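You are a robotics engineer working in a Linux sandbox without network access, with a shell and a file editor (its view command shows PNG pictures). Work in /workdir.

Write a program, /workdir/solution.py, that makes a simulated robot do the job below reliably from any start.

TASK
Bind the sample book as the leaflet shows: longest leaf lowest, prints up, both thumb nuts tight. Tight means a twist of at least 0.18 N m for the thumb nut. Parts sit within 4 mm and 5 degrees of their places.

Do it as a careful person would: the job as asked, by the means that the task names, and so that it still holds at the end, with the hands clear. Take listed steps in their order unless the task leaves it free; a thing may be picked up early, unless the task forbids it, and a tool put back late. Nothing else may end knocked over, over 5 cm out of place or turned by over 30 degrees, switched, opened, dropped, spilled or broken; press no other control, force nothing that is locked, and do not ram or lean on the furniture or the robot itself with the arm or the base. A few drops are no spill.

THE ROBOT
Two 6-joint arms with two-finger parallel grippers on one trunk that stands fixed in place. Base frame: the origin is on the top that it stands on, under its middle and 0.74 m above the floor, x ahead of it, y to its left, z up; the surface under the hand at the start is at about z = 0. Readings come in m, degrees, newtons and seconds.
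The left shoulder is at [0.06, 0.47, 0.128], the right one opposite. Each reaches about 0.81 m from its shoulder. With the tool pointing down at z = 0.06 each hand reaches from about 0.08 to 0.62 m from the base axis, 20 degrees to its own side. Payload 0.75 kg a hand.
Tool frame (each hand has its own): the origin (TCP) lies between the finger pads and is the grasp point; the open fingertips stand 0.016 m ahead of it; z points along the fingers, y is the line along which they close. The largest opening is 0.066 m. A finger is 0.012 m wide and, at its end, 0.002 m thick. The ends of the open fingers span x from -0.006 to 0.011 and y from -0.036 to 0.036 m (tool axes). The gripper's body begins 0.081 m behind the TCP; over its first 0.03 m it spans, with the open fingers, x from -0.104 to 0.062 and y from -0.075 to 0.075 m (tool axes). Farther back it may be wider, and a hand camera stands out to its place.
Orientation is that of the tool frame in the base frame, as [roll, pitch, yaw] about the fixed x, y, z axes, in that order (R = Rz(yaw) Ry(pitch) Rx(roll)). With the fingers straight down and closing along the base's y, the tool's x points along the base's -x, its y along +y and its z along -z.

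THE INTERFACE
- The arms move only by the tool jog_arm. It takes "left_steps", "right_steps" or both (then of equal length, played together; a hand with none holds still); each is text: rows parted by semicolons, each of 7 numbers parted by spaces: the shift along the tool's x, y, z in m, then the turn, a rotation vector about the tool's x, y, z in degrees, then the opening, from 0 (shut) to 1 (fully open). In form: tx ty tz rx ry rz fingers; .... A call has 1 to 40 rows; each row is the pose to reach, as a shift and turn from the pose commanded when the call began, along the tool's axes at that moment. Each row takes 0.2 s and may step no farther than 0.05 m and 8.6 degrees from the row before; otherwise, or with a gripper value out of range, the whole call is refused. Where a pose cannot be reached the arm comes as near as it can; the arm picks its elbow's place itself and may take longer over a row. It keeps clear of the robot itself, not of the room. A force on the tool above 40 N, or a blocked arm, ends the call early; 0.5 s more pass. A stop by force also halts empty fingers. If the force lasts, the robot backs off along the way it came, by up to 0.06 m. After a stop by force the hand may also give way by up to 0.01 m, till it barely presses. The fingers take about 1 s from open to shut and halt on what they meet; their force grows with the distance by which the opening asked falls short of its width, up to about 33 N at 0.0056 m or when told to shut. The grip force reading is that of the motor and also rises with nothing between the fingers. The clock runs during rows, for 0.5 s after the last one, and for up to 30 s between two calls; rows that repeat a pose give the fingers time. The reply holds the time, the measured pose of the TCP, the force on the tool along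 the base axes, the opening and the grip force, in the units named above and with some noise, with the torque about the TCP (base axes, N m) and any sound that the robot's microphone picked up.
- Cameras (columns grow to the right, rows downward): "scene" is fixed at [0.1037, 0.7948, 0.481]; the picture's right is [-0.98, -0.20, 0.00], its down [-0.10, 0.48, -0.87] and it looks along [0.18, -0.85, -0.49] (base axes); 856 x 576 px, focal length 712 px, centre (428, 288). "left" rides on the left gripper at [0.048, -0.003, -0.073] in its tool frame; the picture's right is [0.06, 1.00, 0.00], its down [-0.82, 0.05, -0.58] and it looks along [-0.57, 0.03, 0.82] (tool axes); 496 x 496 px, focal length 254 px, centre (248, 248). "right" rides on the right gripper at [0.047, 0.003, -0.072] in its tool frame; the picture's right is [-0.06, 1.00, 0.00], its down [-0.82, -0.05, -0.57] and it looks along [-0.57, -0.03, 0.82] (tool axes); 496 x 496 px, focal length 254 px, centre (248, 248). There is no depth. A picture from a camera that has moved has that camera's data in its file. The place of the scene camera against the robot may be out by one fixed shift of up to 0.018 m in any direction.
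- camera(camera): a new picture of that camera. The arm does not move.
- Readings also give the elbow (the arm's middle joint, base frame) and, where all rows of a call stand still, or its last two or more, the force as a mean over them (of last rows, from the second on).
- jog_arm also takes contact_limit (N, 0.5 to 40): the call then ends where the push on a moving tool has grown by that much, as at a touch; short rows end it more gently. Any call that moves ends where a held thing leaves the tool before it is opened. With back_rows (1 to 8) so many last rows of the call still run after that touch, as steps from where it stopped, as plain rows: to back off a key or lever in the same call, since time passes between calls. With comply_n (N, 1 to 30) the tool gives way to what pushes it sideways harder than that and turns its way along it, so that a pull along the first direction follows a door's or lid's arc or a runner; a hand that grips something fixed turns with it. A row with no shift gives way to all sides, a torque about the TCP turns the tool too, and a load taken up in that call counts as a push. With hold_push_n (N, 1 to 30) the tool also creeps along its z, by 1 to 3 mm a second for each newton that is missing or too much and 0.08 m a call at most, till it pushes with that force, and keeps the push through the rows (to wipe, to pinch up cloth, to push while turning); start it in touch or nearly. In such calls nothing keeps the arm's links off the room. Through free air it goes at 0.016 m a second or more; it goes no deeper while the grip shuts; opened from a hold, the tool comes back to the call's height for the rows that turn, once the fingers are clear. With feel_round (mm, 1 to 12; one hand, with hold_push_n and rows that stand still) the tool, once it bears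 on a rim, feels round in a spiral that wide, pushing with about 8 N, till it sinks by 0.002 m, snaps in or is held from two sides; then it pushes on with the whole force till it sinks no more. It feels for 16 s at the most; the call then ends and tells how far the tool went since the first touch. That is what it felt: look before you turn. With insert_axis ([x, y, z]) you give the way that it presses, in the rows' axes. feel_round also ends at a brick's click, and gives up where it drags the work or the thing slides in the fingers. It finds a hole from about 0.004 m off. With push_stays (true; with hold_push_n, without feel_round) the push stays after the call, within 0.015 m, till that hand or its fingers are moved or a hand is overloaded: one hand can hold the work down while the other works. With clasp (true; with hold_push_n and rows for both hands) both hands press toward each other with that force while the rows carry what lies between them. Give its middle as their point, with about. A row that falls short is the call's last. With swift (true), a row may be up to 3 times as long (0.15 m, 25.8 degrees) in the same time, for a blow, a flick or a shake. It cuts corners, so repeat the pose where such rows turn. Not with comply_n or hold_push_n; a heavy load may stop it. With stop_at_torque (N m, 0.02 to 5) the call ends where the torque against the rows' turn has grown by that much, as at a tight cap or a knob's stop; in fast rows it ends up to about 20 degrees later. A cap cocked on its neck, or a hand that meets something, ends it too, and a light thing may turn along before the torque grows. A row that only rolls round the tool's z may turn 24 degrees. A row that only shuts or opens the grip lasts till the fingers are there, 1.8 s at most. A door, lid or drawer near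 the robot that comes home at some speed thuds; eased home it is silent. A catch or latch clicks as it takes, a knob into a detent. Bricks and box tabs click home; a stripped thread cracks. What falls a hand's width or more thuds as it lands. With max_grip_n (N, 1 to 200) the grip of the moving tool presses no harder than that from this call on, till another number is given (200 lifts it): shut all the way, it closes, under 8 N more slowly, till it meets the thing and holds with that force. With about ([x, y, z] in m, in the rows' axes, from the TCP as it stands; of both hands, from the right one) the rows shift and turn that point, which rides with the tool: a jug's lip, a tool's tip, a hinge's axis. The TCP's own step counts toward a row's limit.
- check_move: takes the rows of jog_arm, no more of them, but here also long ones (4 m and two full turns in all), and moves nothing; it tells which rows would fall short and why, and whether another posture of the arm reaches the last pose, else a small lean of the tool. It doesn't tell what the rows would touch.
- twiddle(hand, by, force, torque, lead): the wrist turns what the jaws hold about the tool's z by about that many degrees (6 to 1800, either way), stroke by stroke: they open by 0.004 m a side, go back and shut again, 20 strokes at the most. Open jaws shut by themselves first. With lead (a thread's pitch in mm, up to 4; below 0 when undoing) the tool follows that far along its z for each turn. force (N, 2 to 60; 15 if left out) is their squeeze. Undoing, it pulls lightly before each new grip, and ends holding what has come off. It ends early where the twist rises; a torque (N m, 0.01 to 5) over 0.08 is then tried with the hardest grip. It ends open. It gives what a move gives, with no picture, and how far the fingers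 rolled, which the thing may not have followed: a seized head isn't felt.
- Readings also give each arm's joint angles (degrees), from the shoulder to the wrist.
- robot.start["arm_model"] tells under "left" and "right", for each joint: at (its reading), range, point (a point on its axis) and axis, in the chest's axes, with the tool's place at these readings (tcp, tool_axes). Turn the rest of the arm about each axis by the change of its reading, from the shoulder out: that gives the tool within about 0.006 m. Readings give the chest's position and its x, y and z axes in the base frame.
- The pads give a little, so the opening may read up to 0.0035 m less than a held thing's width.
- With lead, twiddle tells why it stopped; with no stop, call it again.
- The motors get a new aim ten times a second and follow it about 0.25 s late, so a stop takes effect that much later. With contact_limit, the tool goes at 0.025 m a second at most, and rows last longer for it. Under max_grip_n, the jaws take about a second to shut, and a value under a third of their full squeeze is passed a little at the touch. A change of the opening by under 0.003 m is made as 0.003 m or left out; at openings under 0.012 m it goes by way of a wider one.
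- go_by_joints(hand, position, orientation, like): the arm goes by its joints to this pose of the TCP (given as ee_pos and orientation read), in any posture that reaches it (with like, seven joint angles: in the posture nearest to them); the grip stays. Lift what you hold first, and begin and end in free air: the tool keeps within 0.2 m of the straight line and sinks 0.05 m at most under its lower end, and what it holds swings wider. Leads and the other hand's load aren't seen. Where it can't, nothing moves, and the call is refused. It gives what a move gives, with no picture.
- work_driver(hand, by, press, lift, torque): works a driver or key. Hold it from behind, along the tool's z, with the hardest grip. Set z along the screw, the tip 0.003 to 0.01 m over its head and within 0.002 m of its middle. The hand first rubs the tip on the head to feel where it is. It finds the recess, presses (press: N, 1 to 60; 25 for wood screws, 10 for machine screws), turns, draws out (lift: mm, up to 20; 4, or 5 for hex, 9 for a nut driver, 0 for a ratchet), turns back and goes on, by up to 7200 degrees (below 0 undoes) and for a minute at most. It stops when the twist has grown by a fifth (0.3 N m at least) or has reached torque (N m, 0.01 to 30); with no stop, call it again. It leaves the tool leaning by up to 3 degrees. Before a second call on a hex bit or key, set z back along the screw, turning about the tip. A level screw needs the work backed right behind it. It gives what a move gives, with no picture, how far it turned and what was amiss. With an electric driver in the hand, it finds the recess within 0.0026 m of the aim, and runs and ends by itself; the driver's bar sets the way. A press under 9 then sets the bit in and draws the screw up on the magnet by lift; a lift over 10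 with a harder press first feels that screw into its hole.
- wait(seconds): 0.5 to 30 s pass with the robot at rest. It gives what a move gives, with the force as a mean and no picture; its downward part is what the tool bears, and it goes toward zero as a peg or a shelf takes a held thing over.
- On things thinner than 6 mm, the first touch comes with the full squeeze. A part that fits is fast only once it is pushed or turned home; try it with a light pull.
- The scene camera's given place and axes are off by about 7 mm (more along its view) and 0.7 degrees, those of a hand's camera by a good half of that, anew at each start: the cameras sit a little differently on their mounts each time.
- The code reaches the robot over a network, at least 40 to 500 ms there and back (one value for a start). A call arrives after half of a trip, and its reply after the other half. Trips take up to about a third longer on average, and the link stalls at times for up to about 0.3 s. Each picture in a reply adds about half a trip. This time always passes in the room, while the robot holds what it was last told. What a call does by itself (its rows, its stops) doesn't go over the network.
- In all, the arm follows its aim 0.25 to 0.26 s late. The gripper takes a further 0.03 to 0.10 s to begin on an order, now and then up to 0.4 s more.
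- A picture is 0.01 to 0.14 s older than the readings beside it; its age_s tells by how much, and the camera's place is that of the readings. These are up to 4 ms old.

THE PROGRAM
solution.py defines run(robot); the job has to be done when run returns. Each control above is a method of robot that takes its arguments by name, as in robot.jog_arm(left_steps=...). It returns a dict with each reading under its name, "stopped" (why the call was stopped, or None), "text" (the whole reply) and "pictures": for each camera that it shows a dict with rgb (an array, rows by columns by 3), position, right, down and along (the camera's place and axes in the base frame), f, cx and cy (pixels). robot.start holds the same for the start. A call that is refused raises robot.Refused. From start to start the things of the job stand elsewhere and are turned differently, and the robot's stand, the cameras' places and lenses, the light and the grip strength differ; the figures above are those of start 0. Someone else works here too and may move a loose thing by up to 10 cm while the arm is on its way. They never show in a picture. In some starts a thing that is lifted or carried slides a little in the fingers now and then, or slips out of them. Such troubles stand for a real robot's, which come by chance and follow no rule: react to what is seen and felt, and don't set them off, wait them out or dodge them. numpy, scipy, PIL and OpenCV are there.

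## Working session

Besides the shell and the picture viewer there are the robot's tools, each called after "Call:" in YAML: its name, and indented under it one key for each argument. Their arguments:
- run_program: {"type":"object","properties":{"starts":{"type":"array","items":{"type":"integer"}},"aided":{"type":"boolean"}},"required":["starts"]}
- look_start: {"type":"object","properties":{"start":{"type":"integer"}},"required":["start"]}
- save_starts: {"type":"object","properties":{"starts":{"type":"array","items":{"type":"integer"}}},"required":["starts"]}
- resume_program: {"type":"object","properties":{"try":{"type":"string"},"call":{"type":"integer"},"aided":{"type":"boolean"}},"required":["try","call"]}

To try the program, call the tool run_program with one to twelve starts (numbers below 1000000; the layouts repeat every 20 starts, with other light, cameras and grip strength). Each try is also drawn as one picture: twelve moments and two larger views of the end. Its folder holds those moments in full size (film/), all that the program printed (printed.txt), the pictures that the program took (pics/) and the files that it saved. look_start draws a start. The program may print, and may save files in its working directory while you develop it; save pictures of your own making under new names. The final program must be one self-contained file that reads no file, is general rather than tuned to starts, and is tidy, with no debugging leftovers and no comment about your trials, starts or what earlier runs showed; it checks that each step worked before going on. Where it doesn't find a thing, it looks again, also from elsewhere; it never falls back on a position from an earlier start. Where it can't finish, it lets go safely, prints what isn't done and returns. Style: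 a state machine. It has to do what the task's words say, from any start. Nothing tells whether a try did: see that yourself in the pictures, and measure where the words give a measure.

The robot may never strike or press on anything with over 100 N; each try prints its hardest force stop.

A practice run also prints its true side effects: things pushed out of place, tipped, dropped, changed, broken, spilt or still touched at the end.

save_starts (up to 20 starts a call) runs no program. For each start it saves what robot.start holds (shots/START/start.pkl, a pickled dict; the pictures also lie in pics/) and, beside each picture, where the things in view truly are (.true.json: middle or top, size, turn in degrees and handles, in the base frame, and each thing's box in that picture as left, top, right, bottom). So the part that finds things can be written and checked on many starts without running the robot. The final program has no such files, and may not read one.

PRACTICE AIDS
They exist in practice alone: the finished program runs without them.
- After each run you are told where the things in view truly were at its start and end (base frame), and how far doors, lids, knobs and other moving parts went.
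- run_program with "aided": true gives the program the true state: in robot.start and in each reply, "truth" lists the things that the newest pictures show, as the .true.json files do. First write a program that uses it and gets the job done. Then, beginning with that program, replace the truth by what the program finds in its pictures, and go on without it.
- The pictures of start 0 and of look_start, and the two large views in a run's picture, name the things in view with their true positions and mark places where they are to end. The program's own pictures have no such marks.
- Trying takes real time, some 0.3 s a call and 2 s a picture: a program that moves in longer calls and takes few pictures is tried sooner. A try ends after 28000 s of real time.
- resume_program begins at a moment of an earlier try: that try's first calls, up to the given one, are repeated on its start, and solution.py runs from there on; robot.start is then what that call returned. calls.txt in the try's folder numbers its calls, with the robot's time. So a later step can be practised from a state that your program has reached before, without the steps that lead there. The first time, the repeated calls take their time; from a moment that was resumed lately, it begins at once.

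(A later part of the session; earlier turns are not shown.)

```bash
cd /workdir; cat src/e_scene.py src/f_find.py
```

```text
# ---------------------------------------------------------------- the things of the job

POST_LINE, POST_X, PIN_X = -92.0, 43.0, 15.0
POST_TOP, PIN_TOP = 56.6, 45.0
LEAF_LENGTHS = {"blue": 212, "red": 194, "green": 176, "purple": 158,
                "yellow": 140, "grey": 122, "pink": 104, "cream": 86}
RAIL_TOP = 14.0

# The mean hue of each face (red less green, yellow less blue) lies on a line from glare to shade.
HUES = {"blue": [(-.018, -.049), (.004, -.018)], "red": [(.15, .14), (.4, .3)], "green": [(-.017, .11), (-.027, .23)],
        "purple": [(.068, -.057), (.115, -.015)], "yellow": [(.03, .22), (.16, .43)], "grey": [(0, .015), (.03, .06)],
        "pink": [(-.01, -.004), (.12, .078)], "cream": [(0, 0), (.025, .066)], "bar": [(.08, .168), (.26, .275)],
        "nut": [(-.035, .023), (.2, .39)], "collar": [(-.018, .04), (.2, .31)]}


def hue_distance(rgb, name):
    red, green, blue = np.moveaxis(rgb / (rgb.sum(-1, keepdims=True) + 1e-3), -1, 0)
    first, last = np.array(HUES[name], np.float32)
    hue, line = np.stack([red - green, (red + green) / 2 - blue], -1) - first, last - first
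    return np.linalg.norm(hue - np.clip(hue @ line / (line @ line), 0, 1)[..., None] * line, axis=-1)


class Solid:
    """A box, given by two corners in its own frame, or the upright cylinder within it."""

    def __init__(self, pose, low, high, cylinder=False):
        self.pose, self.low, self.high, self.round = pose, np.array(low, float), np.array(high, float), cylinder

    def corners(self, pose=None, margin=0.0):
        return apply(self.pose if pose is None else pose, box_corners(self.low - margin, self.high + margin))

    def distance(self, points):
        local = apply(inverse(self.pose), points)
        gap = np.maximum(self.low - local, local - self.high)
        if self.round:
            gap[..., :2] = np.stack([np.hypot(local[..., 0], local[..., 1]) - self.high[0], gap[..., 0] - 1e3], -1)
        return np.linalg.norm(np.maximum(gap, 0), axis=-1) + np.minimum(gap.max(-1), 0)


class Part(Solid):
    """A loose part. Its origin lies in its underside, midway between its holes (x, y, radius)."""

    def __init__(self, kind, name, low, high, holes, seat):
        super().__init__(None, low, high, cylinder=kind in ("collar", "nut"))
        self.kind, self.name, self.holes, self.seat = kind, name, holes, seat
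        self.height, self.width = self.high[2], 2 * self.high[1]
        self.middle = (self.low + self.high) / 2
        self.gape = min(OPENING, self.width + 20)
        self.entry = PIN_TOP if kind == "leaf" else POST_TOP
        self.placed = False
        self.lost_at = None

    def __str__(self):
        return f"{self.name} leaf" if self.kind == "leaf" else self.name

    def reversed(self, pose):
        """The pose with the ends changed over."""
        return pose @ flat(2 * self.middle[0], 0, 0, 180)

    def lose(self, near):
        self.pose, self.lost_at = None, near

    def offset(self, pose, goal):
        """How far to the side of their places in goal its holes are at this pose."""
        holes = np.array(self.holes) * [1, 1, 0]
        return np.linalg.norm((apply(pose, holes) - apply(goal, holes))[:, :2], axis=1).max()

    def hull(self):
        """Points round the edges of both faces."""
        rim = self.outline((100, 0, 100))[0][::4, 0]
        return np.r_[rim, rim * [1, 1, 0]]

    def outline(self, eye):
        """Strokes round the top face, round its holes and, of a round part, along its side as seen from eye."""
        (x0, y0, _), (x1, y1, top) = self.low, self.high
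        holes = np.concatenate([arc(x, y, top, r, 360, 0, 20 if self.round else 14) for x, y, r in self.holes])
        if not self.round:
            rim = strokes([(x0, y0, top), (x1, y0, top), (x1, y1, top), (x0, y1, top), (x0, y0, top)], 3)
            return rim, holes, np.empty((0, 2, 3))
        bearing = np.degrees(np.arctan2(eye[1], eye[0]))
        half = np.degrees(np.arccos(min(x1 / np.hypot(*eye[:2]), .99)))
        foot = arc(0, 0, 0, x1, bearing - half, bearing + half, 14)
        up = [0, 0, top]
        side = [strokes([foot[0, 0] + up, foot[0, 0]], 2.5), foot, strokes([foot[-1, 1], foot[-1, 1] + up], 2.5)]
        return arc(0, 0, top, x1, 0, 360, 40), holes, np.concatenate(side)

    def face(self):
        """Points of the top face, well away from its edges."""
        step, margin = (1, 1.5) if self.round else (2, 2.5)
        xs, ys = (np.arange(a + margin, b - margin + .01, step) for a, b in zip(self.low[:2], self.high[:2]))
        points = grid(xs, ys, self.height).reshape(-1, 3)
        keep = np.hypot(*points[:, :2].T) < (self.high[0] - margin if self.round else np.inf)
        for x, y, radius in self.holes:
            keep &= np.hypot(*(points[:, :2] - [x, y]).T) > radius + margin
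        return points[keep]


class Sighting(OutlineFit):
    """A part fitted to a picture, with measures (0 to 1) of how well it fits."""

    def __init__(self, part, picture, pose, spread, free=None):
        rim, holes, side = part.outline(apply(inverse(pose), picture.camera[:3, 3]))
        spread = np.array(spread) * [1, 1, .01 if part.round else 1, 1, 1, 1]
        super().__init__(picture, picture.free if free is None else free, np.concatenate([rim, holes, side]),
                         part.face, pose, spread)
        self.part = part
        self.rim, self.bore = self.share(slice(len(rim))), self.share(slice(len(rim), len(rim) + len(holes)))
        self.in_view = self.seen[:len(rim) + len(holes)].mean()
        self.ends = 1.0 if part.round else min(self._step_at(part.low[0], -1), self._step_at(part.high[0], 1))
        colours = self._colours(self.pose, part.face)
        self.hue = float(np.exp(-(hue_distance(colours.mean(0), part.name) / .04) ** 2)) if len(colours) else 0.0
        self.pierced = self.pierced_at(self.pose)
        self.fit = min(self.rim, self.bore if part.round else max(self.bore, .8 * self.pierced))
        self.worth = self.rim * self.in_view * np.sqrt(self.ends * self.hue * self.pierced)

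    def _colours(self, pose, points):
        pixels = self.picture.project(apply(pose, points))[None]
        return sample(self.picture.smooth, pixels)[sample(self.free, pixels) > .99]

    def _step_at(self, x, outward):
        """How plainly the colour changes across an end."""
        across = np.arange(self.part.low[1] + 2, self.part.high[1] - 1)
        inside, outside = (self._colours(self.pose, grid(x + outward * depths, across, self.part.height).reshape(-1, 3))
                           for depths in (np.arange(-6, -1), np.arange(2, 6)))
        if min(len(inside), len(outside)) < 30:
            return .5
        inside, outside = inside.mean(0) + 20, outside.mean(0) + 20
        change = np.log(inside / outside)
        return float(min(1, max(abs(change.mean()) / .5, np.ptp(change) / .22)) ** 2)

    def pierced_at(self, pose):
        """How foreign to the face the colours are that show where its holes would be at this pose."""
        own = self._colours(pose, self.part.face[np.abs(self.part.face[:, 0]) < 55])
        span = np.array([-1.5, 0, 1.5])
        strangeness = []
        for x, y, _ in self.part.holes:
            inside = self._colours(pose, grid(x + span, y + span, self.part.height).reshape(-1, 3))
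            if len(inside) and len(own) > 10:
                nearest = np.sort(np.linalg.norm(inside[:, None] - own, axis=2), 1)[:, 5]
                strangeness.append(min(1, 5 * np.mean(nearest / (inside.mean(1) + 60))))
        return float(np.mean(strangeness)) if strangeness else 0.0


def make_parts():
    """All loose parts, in the order in which they go on."""
    pins = [(0, y, 3.3) for y in (-PIN_X, PIN_X)]
    bar_holes = [(-POST_X, 0, 4.8), (-PIN_X, 0, 3.8), (PIN_X, 0, 3.8), (POST_X, 0, 4.8)]

    def seat(x, z, yaw=0):
        return flat(x, POST_LINE, BOARD_TOP + z, yaw)

    return [*(Part("leaf", colour, (14 - length, -27, 0), (14, 27, 3), pins, seat(0, 3 * k, -90))
              for k, (colour, length) in enumerate(LEAF_LENGTHS.items())),
            *(Part("collar", "collar", (-10, -10, 0), (10, 10, 25), [(0, 0, 4.45)], seat(x, 0))
              for x in (POST_X, -POST_X)),
            Part("bar", "bar", (-56, -12, 0), (56, 12, 10), bar_holes, seat(0, 25)),
            *(Part("nut", "nut", (-13.85, -13.85, 0), (13.85, 13.85, 14), [(0, 0, 4.1)], seat(x, 35))
              for x in (POST_X, -POST_X))]


@functools.lru_cache(64)
def hand_points(opening):
    """Points on the fingers and the body of a hand, in the tool frame."""
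    fingers = [(x, sign * (opening / 2 + y), FINGERTIP - up) for up in (0, 5, 10, 17, 25, 35, 48, 62, 78)
               for x in np.linspace(-1.4 - .37 * up, 8.6 + .2 * up, 3) for y in (.1 * up, 2.4 + .41 * up)
               for sign in (-1, 1)]
    body = [(x, y, z) for x in (-106, -60, -15, 30, 64) for y in (-76, -25, 25, 76) for z in (-80, -115)]
    camera = list(itertools.product((40, 85), (-30, 30), (-58, -100)))
    upper = list(itertools.product((-122, -70, -20, 35, 90), (-76, -25, 25, 76), (-140, -190)))
    return np.array(fingers + body + camera + upper)


class Scene:
    """What is known of the things on the table."""

    def __init__(self):
        self.parts = make_parts()
        self.posts = [Solid(shifted(x, POST_LINE), (-r, -r, BOARD_TOP), (r, r, top), cylinder=True)
                      for reach, r, top in ((POST_X, 4, POST_TOP), (PIN_X, 2.5, PIN_TOP)) for x in (-reach, reach)]
        self.book = [Solid(np.eye(4), (-x, -y, 0), (x, y, z))
                     for x, y, z in ((58, 118, BOARD_TOP), (72, 90, 10), (40, 132, 10))]
        self.trunk, self.leaflet = [], []
        self.bare = np.zeros((300, 300), bool)

    def _cells(self, points):
        return tuple(np.clip(points[:, :2] / 5 + 150, 0, 299).round().astype(int).T)

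    def note_bare(self, points):
        self.bare[self._cells(points)] = True

    def bare_share(self, points):
        """Share of these points under which the bare table has been seen."""
        return self.bare[self._cells(points)].mean()

    def lying(self, but=None):
        return [part for part in self.parts if part.pose is not None and part is not but]

    def clearance(self, points, but=None, floor=True):
        """Least distance of the points from the table and all that stands on it."""
        low = points[points[:, 2] < POST_TOP + 40]
        gaps = [points[:, 2].min() if floor else 40]
        gaps += [solid.distance(points).min() for solid in self.trunk + self.leaflet]
        if len(low):
            gaps += [solid.distance(low).min() for solid in self.book + self.posts + self.lying(but)]
        return min(gaps)


# ---------------------------------------------------------------- finding things


def correlate(image, kernel):
    return cv2.filter2D(np.float32(image), -1, np.float32(kernel), borderType=cv2.BORDER_CONSTANT)


def peaks(score, count, least, apart):
    """Cells of the highest scores, at least so many cells apart."""
    score, found = score.copy(), []
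    while len(found) < count and score.max() > least:
        found.append(np.unravel_index(score.argmax(), score.shape))
        cv2.circle(score, (int(found[-1][1]), int(found[-1][0])), int(apart), 0, -1)
    return found


class TopView:
    """A picture laid flat on the level z, round about the camera."""

    def __init__(self, picture, free, z, cell, reach=1.1):
        x, y, height = picture.camera[:3, 3]
        span = np.arange(-reach * height, reach * height, cell)
        self.points, self.cell = grid(x + span, y + span, z), cell
        pixels = picture.project(self.points)
        self.free = np.float32(sample(free, pixels) > .99)
        self.rgb = sample(blurred(picture.rgb, max(.4, .4 * cell * picture.focal / height)), pixels)
        colours = picture.rgb[picture.free > 0]
        grey = colours[(colours.max(1) < 1.45 * colours.min(1)) & (np.abs(colours.mean(1) - 100) < 58)]
        self.table = np.median(grey.mean(1)) if len(grey) else 90.0

    def offsets(self, reach):
        span = np.arange(-(reach // self.cell), reach // self.cell + 1) * self.cell
        return grid(span, span, 0)

    def mean(self, image, mask):
        """Mean of the image under the mask at each place, and the share of the mask that is in view."""
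        seen = correlate(self.free, mask / mask.sum())
        return correlate(image * self.free, mask / mask.sum()) / np.maximum(seen, .05), seen

    def bright(self, rgb):
        """How surely these colours are not the bare table's."""
        return np.clip(rgb.max(-1) / self.table * 2.5 - 3.2, 0, 1)

    def bare_points(self):
        grey = self.rgb.max(-1) < 1.5 * self.rgb.min(-1)
        return self.points[(self.free > 0) & grey & (self.bright(self.rgb) < .7)]

    def oblongs(self, part, count):
        """Poses at which a patch of a flat part's colour has that part's shape."""
        rgb = blurred(self.rgb, (3.5 if part.kind == "leaf" else 1.5) / self.cell)
        like = self.bright(rgb) * np.exp(-(hue_distance(rgb, part.name) / .045) ** 2) * self.free
        half = (part.high - part.middle)[:2]
        if like.sum() * self.cell ** 2 < half.prod():
            return []
        offsets, yaws, scores = self.offsets(np.hypot(*half) + 12), range(0, 180, 5), []
        for yaw in yaws:
            beyond = (np.abs(apply(flat(0, 0, 0, -yaw), offsets)[..., :2]) - half) / self.cell
            inside = np.clip(.5 - beyond.max(-1), 0, 1)
            sides, ends = (np.clip(4 - beyond.max(-1), 0, 1) * np.clip(beyond[..., k], 0, 1) for k in (1, 0))
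            scores.append(correlate(like, inside / inside.sum() - .4 * sides / sides.sum() - .4 * ends / ends.sum()))
        best = np.argmax(scores, 0)
        return [flat(*self.points[cell], yaws[best[cell]]) @ shifted(-part.middle[0], 0, -part.height)
                for cell in peaks(np.max(scores, 0), count, .25, 25 / self.cell)]

    def rings(self, part, count):
        """Poses at which there is a round part's bright ring about a dark hole."""
        outer, inner = part.high[0], part.holes[0][2]
        offsets = self.offsets(outer + 6)
        radius = np.linalg.norm(offsets, axis=-1)
        level = np.log(self.rgb.max(-1) + 20)
        face = np.abs(radius - (outer + inner) / 2) < (outer - inner) / 2 - 1
        ring, seen = self.mean(level, face)
        rough = np.sqrt(np.maximum(self.mean(level ** 2, face)[0] - ring ** 2, 0))
        hole, around = (self.mean(level, mask)[0] for mask in (radius < inner - 1, np.abs(radius - outer - 3) < 2))
        score = (np.minimum(ring - hole, np.abs(ring - around)) - .5 * rough) * (seen > .95)
        return [flat(*self.points[cell]) @ shifted(z=-part.height) for cell in peaks(score, count, .05, 12 / self.cell)]


def find_leaflet(pictures):
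    """The sloping leaflet as a solid, from the front edge of its white sheet; none if it was not seen."""
    edge = []
    for picture in pictures:
        view = TopView(picture, picture.free, 0, 4, reach=1.5)
        paper = (view.rgb.min(-1) > 1.45 * view.table) & (view.rgb.max(-1) < 1.3 * view.rgb.min(-1)) & (view.free > 0)
        labels, count = ndimage.label(ndimage.binary_opening(paper, iterations=1))
        sizes = np.bincount(labels.ravel(), minlength=count + 1) * view.cell ** 2
        edge.append(view.points[(labels > 0) & (sizes[labels] > 14000)][:, :2])
    edge = np.concatenate(edge)
    edge = edge[edge[:, 0] > BOARD_HALF[0] + 90]
    if len(edge) < 500:
        return []
    rows = np.unique(edge[:, 1] // 10)
    front = np.array([(edge[edge[:, 1] // 10 == row, 0].min(), 10 * row + 5) for row in rows])
    lines = [(x, y, slope) for x, y in front for slope in np.linspace(-.12, .12, 25)]
    on_line = [np.abs(front[:, 0] - x - slope * (front[:, 1] - y)) < 5 for x, y, slope in lines]
    front = front[max(on_line, key=np.sum)]
    slope, offset = np.polyfit(front[:, 1], front[:, 0], 1)
    y, half = (front[0, 1] + front[-1, 1]) / 2, (front[-1, 1] - front[0, 1]) / 2
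    half = max(half, 420 - half) + 5
    pose = flat(offset + slope * y - 7, y, 0, -np.degrees(np.arctan(slope))) @ twist([0, 32, 0, 0, 0, 0])
    return [Solid(pose, (0, -half, 0), (150, half, 320))]


def sightings(part, picture, free):
    """Where a part may be in a picture. One that has been lost may also lie on other things, and aslant."""
    astray = part.lost_at is not None
    for level in (0, RAIL_TOP, 2 * RAIL_TOP) if astray else (RAIL_TOP if part.kind == "leaf" else 0,):
        view = TopView(picture, free, level + part.height, {"leaf": 3.0, "bar": 2.0}.get(part.kind, 1.0))
        for guess in view.rings(part, 4) if part.round else view.oblongs(part, 2):
            seen = Sighting(part, picture, guess, (3, 3, 3, 3, 3, 5) if astray else (1, 1, 3, 3, 3, 4), free)
            if part.kind == "leaf" and seen.pierced_at(part.reversed(seen.pose)) > seen.pierced:
                seen = Sighting(part, picture, part.reversed(seen.pose), (1, 1, 1, 1, 1, 2), free)
            yield seen


class Search:
    """Gathers sightings of the parts whose places are not known, and gives them the places of the best."""

    SURE, LIKELY = .7, .4

    def __init__(self, scene):
        self.scene, self.found = scene, []

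    def missing(self):
        return [part for part in self.scene.parts if part.pose is None]

    def read(self, picture):
        scene = self.scene
        known = scene.leaflet + scene.posts + [part for part in scene.lying() if part.kind != "leaf"]
        free = picture.without([solid.corners() for solid in known])
        scene.note_bare(TopView(picture, free, 0, 4).bare_points())
        for part in {part.name: part for part in self.missing()[::-1]}.values():
            self.found += [(seen.worth, part.name, seen.pose) for seen in sightings(part, picture, free)]
        keep_picture(picture)  #D
        self.accept(self.SURE)

    def accept(self, least):
        for worth, name, pose in sorted(self.found, key=lambda sighting: -sighting[0]):
            part = next((part for part in self.missing() if part.name == name), None)
            if part and worth > least and not self._taken(part, pose, worth):
                part.pose = pose
                log("   found", part, "%.2f" % worth, pose[:3, 3], "yaw %.0f tilt %.0f" % (yaw_of(pose), tilt_of(pose)))  #D

    def _taken(self, part, pose, worth):
        """Whether the sighting is rather one of another part that lies there."""
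        x, y, _ = apply(pose, part.middle)
        return any(other.distance(np.array([x, y, other.pose[2, 3] + 1])) < 4 for other in self.scene.lying()
                   if worth < self.SURE or (other.round and part.round))
```

```bash
cd /workdir; cat src/g_plan.py src/h_look.py; cat dev/shim.py dev/mk.py dev/ed.py dev/f.py dev/calls.py dev/v4.py
```

```text
# ---------------------------------------------------------------- planning

HOVER = 45.0
CRUISE = 72.0
FINGERTIP_CORNERS = np.array([(-1.4, 0, FINGERTIP), (8.6, 0, FINGERTIP)])


def grasp_on(part, along, tip, yaw, pitch):
    """The tool's pose in a part's frame, with the pads at along and their lowest corner at the height tip."""
    tool = pointing_down(0, 0, 0, yaw, pitch)
    pad = apply(tool, (2.5 if pitch else 0, 0, FINGERTIP - (part.height - tip) / 2))
    return shifted(along - pad[0], 0, tip - apply(tool, FINGERTIP_CORNERS)[:, 2].min()) @ tool


def on_book(pose):
    return (np.abs(pose[:2, 3]) < BOARD_HALF).all()


def grasps(part, pose):
    """Ways to hold a part that lies at this pose, the best first."""
    if part.kind == "leaf":
        tips = (0,) if pose[2, 3] < 5 or on_book(pose) else (-3, 0)
        ways = [(along, tip, yaw, pitch) for along in (-45, -62, -90) if along > part.low[0] + 8 for tip in tips
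                for pitch in (15, 22, 8, 30, 0, -10) for yaw in (0, 180)]
    elif part.kind == "bar":
        ways = [(0, 2, 0, pitch) for pitch in (0, 10, 20, -10, 30, -20, 40)]
    else:
        ways = [(0, part.height - (11.5 if part.kind == "nut" else 16), 0, pitch) for pitch in (0, 10, 20, 30, 40)]
    return [grasp_on(part, *way) for way in ways]


class Planner:
    """Chooses grasps, places and ways through the air."""

    def __init__(self, scene, arms):
        self.scene, self.arms = scene, arms

    def room(self, arm, tool):
        """Clearance of the hand at a pose, with what it holds."""
        points = hand_points(round(arm.width))
        if arm.held:
            points = np.r_[points, apply(inverse(arm.grasp), arm.held.hull())]
        return self.scene.clearance(apply(tool, points), arm.held)

    def route(self, arm, goal):
        """Joint readings along a clear way from where the arm is to the goal."""
        end = arm.joints_for(goal)
        wanted = min(14, self.room(arm, arm.tool()) - 1.5, self.room(arm, goal) - 1.5)
        for via, lift in itertools.product(([], [arm.home]), (0, 3, 6, 10, 16, 24)):
            raised = np.array([0, -lift, 0, 0, 0, 0])
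            corners = [arm.joints, arm.joints + raised, *via, end + raised, end]
            path = [a + (b - a) * share for a, b in zip(corners, corners[1:])
                    for share in np.linspace(0, 1, 2 + int(np.abs((b - a) / [2, 2, 2, 5, 5, 6]).max()))[1:]
                    if (a != b).any()]
            if all(self.room(arm, arm.tool(joints)) > wanted for joints in path):
                return path or [end]
        raise Trouble(f"the {arm.side} arm has no clear way")

    def views_of(self, place):
        """Arms and tool poses from which a place is seen from several sides."""
        views = []
        for arm in sorted(self.arms, key=lambda arm: arm.distance(place)):
            for yaw in (180, 90, -90, 0, 135, -135, 45, -45):
                tool = flat(*place[:2, 3], 0, yaw) @ pointing_down(-60, 0, 170, 0, 25)
                if arm.solve(tool, margin=.5) is not None and self.room(arm, tool) > 25:
                    views.append((arm, tool))
        return views[:3]

    def stance(self, arm, part, pose, grasp, opening, rise, margin):
        """The part's pose, spun where its shape allows, at which the arm best holds it so; None if it can't.

        With a margin under 1 the joints go nearer to their ends, and the fingertips may brush other things.
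        """
        hand, options = hand_points(opening), []
        for spin in range(0, 360, {"leaf": 360, "bar": 180}.get(part.kind, 15)):
            tool = pose @ flat(0, 0, 0, spin) @ grasp
            points = apply(tool, hand)
            room = min(self.scene.clearance(points + [0, 0, z], part, floor=False) for z in (0, 10, rise))
            low = arm.solve(tool, margin=margin) if room > 8 * margin - 5.5 else None
            if low is not None and arm.solve(shifted(z=rise) @ tool, low, margin) is not None:
                bare = self.scene.bare_share(points[hand[:, 2] > 0])
                options.append((min(room, 12) + 6 * bare - abs(low[5]) / 40, spin))
        return pose @ flat(0, 0, 0, max(options)[1]) if options else None

    def move(self, part, start, goal, margin):
        """Arm, grasp and the part's poses at both ends for one move, or None."""
        arms = sorted(self.arms, key=lambda arm: sum(arm.distance(pose) for pose in (start, goal)))
        upright = part.kind == "nut" and goal is part.seat
        above = shifted(z=6 if part.kind == "leaf" else 0)
        for grasp, arm in itertools.product(grasps(part, start)[:1 if upright else None], arms):
            if max(arm.distance(start), arm.distance(goal)) < 800:
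                here = self.stance(arm, part, start, grasp, part.gape, HOVER, margin)
                if here is not None:
                    there = self.stance(arm, part, above @ goal, grasp, part.width + 8, CRUISE - goal[2, 3], margin)
                    if there is not None:
                        return arm, grasp, here, inverse(above) @ there
        return None

    def spare_places(self, part):
        """Places on the bare table near the book that are free for a part, the nearest first."""
        spots = sorted(itertools.product(range(-175, 226, 25), range(-125, 126, 25)),
                       key=lambda spot: np.hypot(spot[0] - 130, spot[1]))
        around = part.middle + (part.hull() - part.middle) * (1 + 15 / (part.high - part.middle))
        for (x, y), yaw in itertools.product(spots, (0,) if part.round else (90, -90, 0, 45, 135)):
            place = flat(x, y, 0, yaw) @ shifted(-part.middle[0])
            if (self.scene.clearance(apply(place, part.hull()), part, floor=False) > 22
                    and self.scene.bare_share(apply(place, around)) > .9):
                yield place

    def plan(self, part):
        """The next move of a part: to its seat or, where one grasp won't do, to a place on the way."""
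        for margin in (1, .75, .4):
            direct = self.move(part, part.pose, part.seat, margin)
            if direct:
                return direct
            for place in itertools.islice(self.spare_places(part), 40):
                first = self.move(part, place, part.seat, margin) and self.move(part, part.pose, place, margin)
                if first:
                    return first
        raise Trouble(f"no hand can bring the {part}")

    def resting_place(self, arm):
        """Where the arm can set down what it holds, best where that came from."""
        part = arm.held
        for place in itertools.chain([] if on_book(part.pose) else [part.pose], self.spare_places(part)):
            pose = self.stance(arm, part, place, arm.grasp, part.width + 8, HOVER, .4)
            if pose is not None:
                return pose
        raise Trouble(f"there is no place to set the {part} down")


# ---------------------------------------------------------------- looking

BOARD_PLAY = np.diag(np.square([.01, .01, .2, .5, .5, .01]))


def take_print(arm, picture, free, camera, least):
    """Renews the arm's calibration from the print in a picture, if so many square mm of it show."""
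    covariance = arm.calibration.camera_covariance()
    camera, information, area = align_print(picture, free, camera, 4 * covariance + BOARD_PLAY,
                                            2 - BOARD_HALF, BOARD_HALF - 2, (1.5, .8, .4))
    noise = np.linalg.inv(information + 1e-6 * np.eye(6)) + np.diag(np.square([.03, .03, .03, .1, .1, .1]))
    miss = untwist(camera @ inverse(arm.calibration.camera(arm.joints)))
    surprise = np.sqrt(miss @ np.linalg.solve(covariance + noise + BOARD_PLAY, miss))
    at = np.array([0, POST_LINE, 50])  #D
    log("   print", int(area), "m %.1f" % surprise, "shift", apply(twist(miss), at) - at, miss[:3])  #D
    if area < least or surprise > 12:
        keep_picture(picture)  #D
        return False
    arm.calibration.observe_camera(camera, noise)
    picture.camera = arm.calibration.camera(arm.joints)
    return True


def look_at_book(arm, scene):
    """A picture over the book, on whose print the arm has just been set right."""
    picture = arm.picture()
    solids = [solid.corners() for solid in scene.posts + scene.lying(arm.held)]
    if arm.held:
        solids.append(arm.held.corners(arm.tool() @ inverse(arm.grasp), 2))
    free = picture.without(solids)
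    if not any(take_print(arm, picture, free, slide_onto_print(picture, free, reach), 600) for reach in (5, 10)):
        raise Trouble("the book back's print was not found")
    return picture


def see(picture, part, tries):
    """The part's pose in a picture, from the best of these tries (a pose and its spread each); or None."""
    best = None
    for pose, spread in tries:
        seen = Sighting(part, picture, pose, spread)
        log("   fit", keep_fit(seen), part, "r%.2f b%.2f p%.2f v%.2f e%.2f h%.2f" % (seen.rim, seen.bore, seen.pierced, seen.in_view, seen.ends, seen.hue), untwist(inverse(pose) @ seen.pose))  #D
        if best is None or seen.fit > best.fit + .1:
            best = seen
        if best.fit > .62:
            break
    return best.pose if best.fit > .5 and (part.kind != "leaf" or best.hue > .02) else None


def see_held(arm, picture):
    """Renews how the part sits in the fingers, where it may have swung about the pads, and gives its pose."""
    part, pads = arm.held, shifted(z=FINGERTIP - 4)
    swung = [arm.tool() @ pads @ twist([0, angle, 0, 0, 0, 0]) @ inverse(arm.grasp @ pads)
             for angle in (0, 10, -10, 20, -20, 35, -35)]
    tries = [(swung[0], (1, 2, 1, 1.5, 1, 1.5))] + [(pose, (3, 6, 3, 5, 3, 4)) for pose in swung]
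    pose = see(picture, part, tries) if arm.grips(part) else None
    if pose is None:
        raise Trouble(f"the {part} is not in the fingers as it should be")
    arm.grasp = inverse(pose) @ arm.tool()
    return pose


import pickle, time as _time, traceback
np.set_printoptions(suppress=True,linewidth=170,precision=2)
class Rec:
    """records all replies, without pictures"""
    def __init__(s,robot):
        s._r=robot; s.start=robot.start; s.Refused=robot.Refused; s.n=0; s.f=open('calls.pkl','wb'); pickle.dump(('start',{},robot.start),s.f); s.last=robot.start
    def __getattr__(s,name):
        def call(**kw):
            r=getattr(s._r,name)(**kw); s.n+=1
            if 'time_s' in r and 'left_ee_pos' in r: s.last=r
            if r.get('stopped') and name!='twiddle': log('   STOPPED call',s.n,r['stopped'])
            if 'sound' in r.get('text','').lower() or 'heard' in r.get('text','').lower(): log('   SOUND call',s.n,[l for l in r['text'].splitlines() if 'sound' in l.lower() or 'heard' in l.lower()])
            pickle.dump((name,kw,{k:v for k,v in r.items() if k!='pictures'}),s.f); s.f.flush(); return r
        return call
LOG=open('log.txt','w'); FITF=open('fits.pkl','wb'); STATEF=open('states.pkl','wb'); NFIT=[0]
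def log(*a):
    print(*a,file=LOG,flush=True)
def _keep(p,**kw):
    if not hasattr(p,'no'): p.no=NFIT[0]; kw['png']=cv2.imencode('.jpg',p.rgb.astype(np.uint8)[...,::-1],[1,97,cv2.IMWRITE_JPEG_SAMPLING_FACTOR,cv2.IMWRITE_JPEG_SAMPLING_FACTOR_444])[1]; kw['free']=np.packbits(p.free>0)
    pickle.dump(dict(no=p.no,camera=p.camera,focal=p.focal,**kw),FITF); FITF.flush(); NFIT[0]+=1; return NFIT[0]-1
def keep_picture(p): log('   picture',_keep(p),p.camera[:3,3])
def keep_fit(f): return _keep(f.picture,pose=f.pose,start=f.start,name=f.part.name,uv=f.picture.project(apply(f.pose,f.outline.mean(1))).astype(np.float32),seen=f.seen,hit=f.hit)
def freeze(job,state):
    ix=lambda p:None if p is None else job.scene.parts.index(p)
    sol=lambda L:[(s.pose,s.low,s.high,s.round) for s in L]
    return dict(state=state.__name__,parts=[{k:v for k,v in vars(p).items() if k!='face'} for p in job.scene.parts],trunk=sol(job.scene.trunk),leaflet=sol(job.scene.leaflet),bare=np.packbits(job.scene.bare),
      arms=[dict(K={k:v for k,v in vars(a.calibration).items() if k!='chain'},held=ix(a.held),rest={k:v for k,v in vars(a).items() if k not in('robot','chain','calibration','held')}) for a in job.arms],
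      arm=None if job.arm is None else job.arms.index(job.arm),part=ix(job.part),rest={k:v for k,v in vars(job).items() if k not in('robot','scene','arms','planner','arm','part','uncalibrated','failed')})
def trace(job,state):
    r=job.robot; log('==',state.__name__,'call',r.n,'t %.0f'%r.last['time_s']); pickle.dump((r.n,freeze(job,state)),STATEF); STATEF.flush()
def run(robot):
    try: Job(Rec(robot)).run()
    except Exception: log(traceback.format_exc()); print('exception')
import sys,glob,re
parts=sorted(glob.glob('/workdir/src/[a-z]_*.py'))
code=''.join(open(p).read() for p in parts)
open('/workdir/dev/sol.py','w').write(code+'\ndef log(*a): pass\nkeep_fit=keep_picture=trace=log\n')
if len(sys.argv)>1:
    if 'final' in sys.argv: code=''.join(l for l in code.splitlines(True) if not l.rstrip().endswith('#D'))
    extra=''.join('\n\n'+open('/workdir/dev/'+a+'.py').read() for a in sys.argv[1:] if a!='final')
    open('/workdir/solution.py','w').write(code.rstrip('\n')+'\n'+extra)
def sub(path, old, new, count=1):
    path='/workdir/src/'+path+'.py'; s=open(path).read()
    assert old in s, (path, old)
    open(path,'w').write(s.replace(old,new,count))
def cut(path, a, e, new):
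    path='/workdir/src/'+path+'.py'; s=open(path).read()
    i=s.index(a); k=len(s) if e is None else s.index(e,i)
    open(path,'w').write(s[:i]+new+s[k:])
# show fits: run folder, size, zoom(0/1), indices
import sys,pickle,glob,numpy as np,cv2
from sv import *
def load(run,name='fits'):
    f=open(glob.glob('/workdir/runs/'+run+'/'+name+'.pkl')[0],'rb'); F=[]
    while 1:
        try: F.append(pickle.load(f))
        except Exception: return F
def rgb_of(F,i): return np.ascontiguousarray(cv2.imdecode(F[F[i]['no']]['png'],1)[...,::-1])
if __name__=='__main__':
  F=load(sys.argv[1]); size=int(sys.argv[2]); zoom=int(sys.argv[3]); L=[]
  for i in map(int,sys.argv[4:]):
    f=F[i]; lo,hi=np.zeros(2),np.full(2,495)
    if zoom and 'uv' in f:
        uv=f['uv']; u=uv[f['seen']] if f['seen'].any() else uv
        lo=np.clip(u.min(0)-20,0,495); hi=np.clip(u.max(0)+20,0,495)
    c=(lo+hi)/2; k=size/max((hi-lo).max(),20)
    M=np.array([[k,0,size/2-k*c[0]],[0,k,size/2-k*c[1]]]); im=cv2.warpAffine(rgb_of(F,i),M,(size,size),flags=cv2.INTER_CUBIC)
    if 'uv' in f:
      for q,s,h in zip(f['uv'],f['seen'],f['hit']):
        if s: cv2.circle(im,tuple(int(v*16) for v in (M@np.r_[q,1])),12,(0,255,0) if h else (255,0,255),-1,16,4)
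    L.append(label(im,str(i)))
  save(L)
import pickle,sys,glob
f=open(glob.glob('/workdir/runs/'+sys.argv[1]+'/calls.pkl')[0],'rb'); a,b=int(sys.argv[2]),int(sys.argv[3]); i=-1
while 1:
    try: n,kw,r=pickle.load(f)
    except EOFError: break
    i+=1
    if a<=i<=b and n!='camera':
        s='left' if 'left_steps' in kw or kw.get('hand')=='left' else 'right'; st=kw.get(s+'_steps','')
        print(i,n,s[0],st.count(';')+1,[round(float(x)*(1e3 if k<3 else 1),1) for k,x in enumerate(st.split(';')[-1].split())],'t',r['time_s'],[round(x*1e3,1) for x in r[s+'_ee_pos']],[x for k,x in enumerate(r[s+'_joint angles']) if k!=2],r[s+'_ft_force'],r[s+'_gripper_width'],r[s+'_finger_force'],r['stopped'],[l for l in r['text'].splitlines() if not l.startswith(('left_','right_','chest','time','stopped'))])
from ut import *
import sol
sol.log=lambda *a:None
D=pickle.load(open('data1.pkl','rb'))
for d in D[int(sys.argv[1])::2]:
    t0=time.time(); pics=[mkpic(s) for s in d['shots'] if s['tag'] in('first','survey')]
    sc=Scene(); sc.leaflet=find_leaflet(pics); S=Search(sc); n=0
    while pics and S.missing(): S.read(pics.pop()); n+=1
    late=[str(p) for p in S.missing()]; S.accept(S.LIKELY); errs=[]
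    for p in sc.parts:
        if p.pose is None: errs.append('%s MISSING'%p); continue
        e=min([np.linalg.norm((true_pose(t,d['O'])-p.pose)[:3,3]) for t in d['T'] if part_of(t) is not None and part_of(t).name==p.name],default=999)
        errs.append('%.0f'%e)
    print(d['name'],n,late,*errs,'%.0fs'%(time.time()-t0),flush=True)
save([label(np.dstack([sc.bare*255]*3).astype(np.uint8)[::-1,::-1].repeat(2,0).repeat(2,1),d['name'])])
```

```bash
cd /workdir; ls runs/018_start49 runs/018_start49/film; cat runs/018_start49/printed.txt | head -40; grep -n "PLAN\|TROUBLE\|SOUND\|STOPPED" runs/018_start49/log.txt
```

```text
runs/018_start49:
calls.pkl
calls.txt
film
film.png
fits.pkl
log.txt
pics
printed.txt
solution.py
states.pkl

runs/018_start49/film:
00_0s.png
01_44s.png
02_114s.png
03_175s.png
04_256s.png
05_411s.png
06_567s.png
07_886s.png
08_1044s.png
09_1227s.png
10_1516s.png
11_1705s.png
While in slide_on: the cream leaf does not go on
While in aim: the right arm was stopped (stopped in row 19 (right hand): the held thing left the tool; the commanded pose is now the measured one)
While in reach: the nut is not where it was
While in reach: the nut is not where it was
While in reach: the nut is not where it was
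While in choose: no hand can bring the nut
While in choose: no hand can bring the nut
While in choose: no hand can bring the nut
Not done: nut, nut
45:PLAN blue leaf left yaw 0 tilt 14 [115.9  180.79  15.98] -90 [  0. -92.  14.] -90
76:PLAN red leaf right yaw 0 tilt 14 [ -44.67 -348.99   15.33] -90 [  0. -92.  17.] -90
107:PLAN green leaf left yaw 0 tilt 14 [-51.85 326.27  14.96] 93 [  0. -92.  20.] -90
141:PLAN purple leaf right yaw 0 tilt 14 [ 121.72 -318.34   17.03] -94 [  0. -92.  23.] -90
172:PLAN yellow leaf left yaw 0 tilt 14 [ 39.75 180.28  14.44] -90 [  0. -92.  26.] -90
211:PLAN grey leaf right yaw 0 tilt 14 [  42.08 -421.19   17.21] -90 [  0. -92.  29.] -90
242:PLAN pink leaf right yaw 0 tilt 14 [  37.1  -180.78   16.34] 92 [  0. -92.  32.] -90
273:PLAN cream leaf left yaw 0 tilt 14 [ 39.45 353.65  14.17] -90 [  0. -92.  35.] -90
299:TROUBLE slide_on the cream leaf does not go on [53.3, 62.199999999999996]
329:PLAN collar right yaw 0 tilt 0 [-97.33 -61.32  -0.06] -150 [ 43. -92.  14.] 0
367:PLAN collar left yaw 0 tilt 10 [-171.2   120.38   -0.39] -105 [125.   0.   0.] 30
379:PLAN collar right yaw 0 tilt 0 [125.   0.   0.] -120 [-43. -92.  14.] 180
423:PLAN bar right yaw 0 tilt 19 [204.12  54.62  -0.18] -94 [  0. -92.  39.] 180
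457:PLAN nut left yaw 0 tilt 10 [-113.47   74.41    0.12] -150 [125.   0.   0.] 30
471:PLAN nut right yaw 0 tilt 0 [125.   0.   0.] -120 [ 43. -92.  49.] 180
481:   STOPPED call 423 stopped in row 19 (right hand): the held thing left the tool; the commanded pose is now the measured one
482:TROUBLE aim the right arm was stopped (stopped in row 19 (right hand): the held thing left the tool; the commanded pose is now the measured one) [38.1, 0.0]
515:PLAN nut right yaw 0 tilt 0 [  29.58 -133.62    7.93] -75 [ 43. -92.  49.] 180
519:TROUBLE reach the nut is not where it was [38.1, 47.4]
552:PLAN nut right yaw 0 tilt 0 [  29.89 -133.26    8.38] -75 [ 43. -92.  49.] 180
556:TROUBLE reach the nut is not where it was [38.1, 47.4]
589:PLAN nut right yaw 0 tilt 0 [144.89 -37.77  31.5 ] -120 [ 43. -92.  49.] 180
593:TROUBLE reach the nut is not where it was [38.1, 47.4]
626:TROUBLE choose no hand can bring the nut [38.1, 47.4]
629:TROUBLE choose no hand can bring the nut [38.1, 47.4]
632:TROUBLE choose no hand can bring the nut [38.1, 47.4]
```

```bash
cd /workdir; sed -n 455,640p runs/018_start49/log.txt | cut -c1-170; cd dev; python3 calls.py 018_start49 415 426 | cut -c1-400
```

```text
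  seat [ 0.26  0.3   0.34  0.29 -0.79  0.37]
== choose call 395 t 705
PLAN nut left yaw 0 tilt 10 [-113.47   74.41    0.12] -150 [125.   0.   0.] 30
== reach call 395 t 705
   fit 148 nut r0.90 b0.95 p1.00 v1.00 e1.00 h1.00 [ 0.03  0.09 -0.   -0.68 -0.67  1.47]
   miss [ 0.31  0.15  0.07 -0.08 -0.94 18.51]
   fit 149 nut r0.85 b0.95 p1.00 v1.00 e1.00 h0.77 [-0.03  0.11 -0.    0.55  0.01  0.15]
   miss [-0.26 -0.19 -0.06  0.5   0.09 -0.85]
== grip call 402 t 728
   grip width 27.0 [-0.26 -0.09 -0.06  0.09 -0.15 -1.35]
   fit 150 nut r0.79 b0.95 p0.58 v0.72 e1.00 h0.95 [ 0.06  1.25  0.   -0.91 -0.07  1.  ]
== put_down call 405 t 731
   fit 151 nut r0.54 b0.81 p1.00 v0.72 e1.00 h0.15 [-0.18  0.08  0.    0.08  0.02  0.43]
   fit 152 nut r0.64 b0.95 p1.00 v0.73 e1.00 h0.16 [ 1.19  2.08 -0.   -0.57  0.3  -0.25]
   fit 153 nut r0.88 b0.95 p1.00 v0.72 e1.00 h0.15 [-0.35  9.95 -0.04 -0.97 -0.07 -0.24]
== choose call 412 t 756
PLAN nut right yaw 0 tilt 0 [125.   0.   0.] -120 [ 43. -92.  49.] 180
== reach call 412 t 756
   fit 154 nut r0.95 b0.95 p1.00 v1.00 e1.00 h0.99 [-0.03  0.05  0.   -2.29  0.66  0.86]
   miss [ 0.54 -0.03  0.   -1.56  3.65 18.84]
   fit 155 nut r0.90 b0.95 p1.00 v1.00 e1.00 h1.00 [ 0.03  0.01  0.    0.17 -0.03  0.35]
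   miss [ 0.2  -0.13 -0.02 -0.25 -0.06 -0.12]
== grip call 419 t 778
   grip width 25.2 [ 0.01 -0.01  0.37  0.31 -3.36 -1.61]
   fit 156 nut r0.96 b0.95 p1.00 v0.72 e1.00 h0.94 [-0.13 -0.33  0.   -2.    0.19  1.77]
== aim call 422 t 782
   STOPPED call 423 stopped in row 19 (right hand): the held thing left the tool; the commanded pose is now the measured one
TROUBLE aim the right arm was stopped (stopped in row 19 (right hand): the held thing left the tool; the commanded pose is now the measured one) [38.1, 0.0]
== recover call 423 t 787
== choose call 425 t 790
== search call 425 t 790
   picture 157 [ 98.44 -68.04 256.86]
   picture 158 [  59.01 -115.48  265.81]
   picture 159 [ 87.6  -98.89 258.38]
   picture 160 [ -5.89  89.73 333.95]
   picture 161 [123.72 133.36 334.36]
   picture 162 [167.67 328.39 334.18]
   picture 163 [139.67 274.91 337.96]
   picture 164 [126.92 495.02 332.65]
   picture 165 [179.51 165.27 338.66]
   picture 166 [143.42 356.44 335.94]
   picture 167 [-40.75 134.76 333.31]
   picture 168 [173.93 434.68 333.28]
   picture 169 [138.18 153.82 338.68]
   picture 170 [-37.14 256.64 335.53]
   picture 171 [173.03 272.33 332.27]
   picture 172 [ -4.07 -56.25 339.58]
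   picture 173 [123.69 -98.81 340.2 ]
   picture 174 [ 162.56 -291.1   341.42]
   picture 175 [ 144.21 -237.37  342.53]
   picture 176 [ 117.65 -459.76  340.52]
   picture 177 [ 181.57 -125.61  339.12]
   picture 178 [ 143.09 -321.31  343.84]
   picture 179 [-38.75 -95.89 339.6 ]
   picture 180 [ 169.92 -401.3   341.34]
   picture 181 [ 146.24 -117.47  341.  ]
   picture 182 [ -42.63 -219.73  343.73]
   picture 183 [ 172.7  -240.02  336.79]
   found nut 0.42 [  29.58 -133.62    7.93] yaw -0 tilt 1
== choose call 481 t 981
PLAN nut right yaw 0 tilt 0 [  29.58 -133.62    7.93] -75 [ 43. -92.  49.] 180
== reach call 481 t 981
   fit 184 nut r0.39 b0.00 p0.80 v1.00 e1.00 h0.33 [-0.12  0.04  0.   -5.89 -1.8  -3.67]
   fit 185 nut r0.22 b0.14 p0.03 v1.00 e1.00 h0.54 [ 0.6   1.78 -0.   18.31  0.9   1.47]
TROUBLE reach the nut is not where it was [38.1, 47.4]
== recover call 484 t 989
== choose call 486 t 992
== search call 486 t 992
   picture 186 [  72.34 -129.86  258.52]
   picture 187 [  34.47 -176.76  265.48]
   picture 188 [ 25.25 -89.96 257.98]
   picture 189 [ -6.07  92.93 335.48]
   picture 190 [125.92 132.93 333.84]
   picture 191 [165.96 327.12 335.65]
   picture 192 [141.97 276.3  338.31]
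   picture 193 [125.41 493.42 334.24]
   picture 194 [180.7  166.45 337.77]
   picture 195 [143.62 356.44 337.35]
   picture 196 [-40.46 135.26 333.73]
   picture 197 [174.93 433.88 334.28]
   picture 198 [138.8  153.11 338.46]
   picture 199 [-37.93 258.55 335.14]
   picture 200 [172.52 271.03 332.69]
   picture 201 [ -0.62 -55.79 337.09]
   picture 202 [122.86 -98.3  341.39]
   picture 203 [ 164.89 -290.65  342.25]
   picture 204 [ 142.91 -239.51  343.11]
   picture 205 [ 117.61 -461.25  339.29]
   picture 206 [ 179.12 -125.3   342.09]
   picture 207 [ 143.98 -320.21  342.56]
   picture 208 [-39.73 -96.59 339.91]
   picture 209 [ 169.39 -401.89  339.24]
   picture 210 [ 146.34 -118.29  341.09]
   picture 211 [ -41.39 -218.85  345.35]
   picture 212 [ 173.52 -239.92  339.51]
   found nut 0.42 [  29.89 -133.26    8.38] yaw -0 tilt 2
== choose call 542 t 1189
PLAN nut right yaw 0 tilt 0 [  29.89 -133.26    8.38] -75 [ 43. -92.  49.] 180
== reach call 542 t 1189
   fit 213 nut r0.07 b0.38 p0.14 v1.00 e1.00 h0.39 [ 0.03  0.01 -0.    0.58 -3.22 -3.34]
   fit 214 nut r0.27 b0.00 p0.03 v1.00 e1.00 h0.52 [-0.08  1.09  0.01 18.87 -1.7   3.41]
TROUBLE reach the nut is not where it was [38.1, 47.4]
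== recover call 545 t 1197
== choose call 547 t 1200
== search call 547 t 1200
   picture 215 [  73.78 -128.51  258.73]
   picture 216 [  34.05 -178.46  264.56]
   picture 217 [ 26.6  -88.76 257.57]
   picture 218 [ -2.29  93.22 335.79]
   picture 219 [124.12 132.84 334.85]
   picture 220 [166.38 327.3  335.36]
   picture 221 [140.77 274.3  338.39]
   picture 222 [126.32 495.71 333.36]
   picture 223 [180.9  166.65 337.78]
   picture 224 [143.   356.36 338.35]
   picture 225 [-39.26 135.55 334.32]
   picture 226 [173.54 432.59 332.77]
   picture 227 [141.   152.8  337.58]
   picture 228 [-38.34 257.64 336.74]
   picture 229 [172.83 271.13 332.68]
   picture 230 [ -2.23 -55.2  337.59]
   picture 231 [123.14 -99.51 342.37]
   picture 232 [ 164.2  -289.55  341.67]
   picture 233 [ 142.73 -239.22  342.9 ]
   picture 234 [ 117.72 -460.83  339.  ]
   picture 235 [ 178.44 -126.73  341.71]
   picture 236 [ 145.48 -319.07  343.38]
   picture 237 [-38.44 -97.06 341.12]
   picture 238 [ 170.19 -400.68  338.45]
   picture 239 [ 144.33 -118.48  342.6 ]
   picture 240 [ -39.8  -218.13  344.85]
   picture 241 [ 171.79 -239.98  337.69]
   found nut 0.47 [144.89 -37.77  31.5 ] yaw 0 tilt 0
== choose call 603 t 1396
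PLAN nut right yaw 0 tilt 0 [144.89 -37.77  31.5 ] -120 [ 43. -92.  49.] 180
== reach call 603 t 1396
   fit 242 nut r0.15 b0.24 p0.03 v1.00 e1.00 h0.59 [-0.01  0.04  0.    1.48 -1.4   0.8 ]
   fit 243 nut r0.00 b0.00 p0.00 v0.15 e1.00 h0.62 [  0.87  -0.14  -0.   -18.55 -38.     9.49]
TROUBLE reach the nut is not where it was [38.1, 47.4]
== recover call 606 t 1400
== choose call 608 t 1403
== search call 608 t 1403
   picture 244 [149.7  -83.23 262.61]
   picture 245 [101.58 -41.59 259.36]
   picture 246 [118.41 -71.96 264.25]
   picture 247 [ -4.58  91.81 336.48]
   picture 248 [122.32 134.57 334.19]
   picture 249 [170.66 326.69 336.64]
   picture 250 [141.18 275.5  336.9 ]
   picture 251 [125.61 494.43 334.05]
   picture 252 [180.01 166.96 337.47]
   picture 253 [143.61 355.15 337.44]
   picture 254 [-40.66 136.18 334.22]
   picture 255 [172.83 435.29 333.57]
   picture 256 [139.48 152.21 335.27]
   picture 257 [-36.24 259.46 337.15]
   picture 258 [169.28 269.14 334.99]
   picture 259 [ -3.66 -55.06 338.69]
   picture 260 [123.55 -98.8  342.38]
   picture 261 [ 162.39 -289.42  340.15]
   picture 262 [ 144.96 -239.79  342.89]
   picture 263 [ 117.62 -460.2   339.61]
   picture 264 [ 179.38 -127.19  339.  ]
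   picture 265 [ 144.69 -317.98  343.18]
   picture 266 [-41.17 -97.24 339.2 ]
   picture 267 [ 171.58 -402.04  341.63]
   picture 268 [ 143.65 -117.63  340.58]
   picture 269 [ -38.7  -219.83  344.94]
   picture 270 [ 171.44 -237.58  337.82]
   found nut 0.42 [  25.74 -123.81   -6.3 ] yaw -0 tilt 1
== choose call 664 t 1597
TROUBLE choose no hand can bring the nut [38.1, 47.4]
== recover call 664 t 1597
== choose call 666 t 1630
TROUBLE choose no hand can bring the nut [38.1, 47.4]
== recover call 666 t 1630
== choose call 668 t 1662
TROUBLE choose no hand can bring the nut [38.1, 47.4]
== give_up call 668 t 1662
415 jog_arm r 2 [0.0, 0.0, 0.0, 0.0, 0.0, 0.0, 0.7] t 774.5 [331.1, -23.7, 52.1] [59.3, 39.6, 63.8, -1.5, 78.5, 3.2] [-3.0, -4.8, 0.1] 0.0481 0.0 None ["right joints allow a turn about the tool's z of: [170.0, -170.0]"]
417 jog_arm r 5 [-1.3, -2.1, 22.9, -0.4, -0.4, 0.4, 0.7] t 776.4 [335.9, -20.0, 34.4] [59.0, 41.0, 64.8, -1.3, 75.0, 3.2] [0.1, 1.5, 1.8] 0.0481 0.1 None ["right joints allow a turn about the tool's z of: [170.0, -170.0]"]
419 jog_arm r 5 [2.1, 5.9, 18.4, -0.5, -0.0, -0.3, 0.7] t 778.4 [332.0, -19.5, 15.8] [59.2, 42.0, 66.7, -1.0, 72.2, 3.4] [1.2, 0.9, 1.5] 0.0481 0.1 None ["right joints allow a turn about the tool's z of: [170.0, -170.0]"]
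420 jog_arm r 2 [0.0, 0.0, 0.0, 0.0, 0.0, 0.0, 0.0] t 780.2 [328.9, -18.4, 14.3] [59.5, 42.0, 67.0, -0.8, 71.9, 3.3] [0.7, 2.2, 2.9] 0.0252 18.6 None ["right joints allow a turn about the tool's z of: [170.0, -170.0]"]
421 jog_arm r 4 [-3.9, 0.0, -53.8, -0.1, -2.3, 0.0, 0.0] t 781.7 [328.7, -20.0, 46.8] [59.4, 39.2, 65.5, -0.7, 75.8, 3.4] [-0.6, -0.5, -2.7] 0.0252 18.9 None ["right joints allow a turn about the tool's z of: [170.0, -170.0]"]
423 jog_arm r 23 [126.7, 17.5, -23.5, 1.6, 1.8, 60.2, 0.0] t 786.8 [259.9, -94.5, 109.3] [62.4, 14.1, 94.5, -1.1, 68.4, 59.4] [0.1, 1.7, 1.0] 0.0 3.6 stopped in row 19 (right hand): the held thing left the tool; the commanded pose is now the measured one ["right joints allow a turn about the tool's z of: [110.0, -230.0]"]
424 jog_arm r 2 [0.0, 0.0, 0.0, 0.0, 0.0, 0.0, 0.7] t 788.4 [259.9, -95.6, 109.3] [62.4, 14.1, 94.5, -1.2, 68.8, 59.5] [0.9, 0.1, 1.0] 0.0474 0.1 None ["right joints allow a turn about the tool's z of: [110.0, -230.0]"]
425 jog_arm r 2 [-0.8, 0.9, -12.2, -0.6, -0.3, 0.0, 0.7] t 789.5 [259.2, -96.8, 111.4] [62.4, 14.0, 94.2, -1.2, 69.6, 59.5] [0.2, 0.1, -2.6] 0.0474 0.1 None ["right joints allow a turn about the tool's z of: [110.0, -230.0]"]
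426 jog_arm r 20 [-62.5, -0.3, -37.5, 4.3, 28.3, 7.7, 0.7] t 794.2 [319.5, -94.0, 162.1] [47.8, 33.5, 57.1, 18.5, 107.6, 54.8] [-4.9, -4.4, -2.2] 0.0474 0.0 None ["right joints allow a turn about the tool's z of: [120.0, -230.0]"]
```

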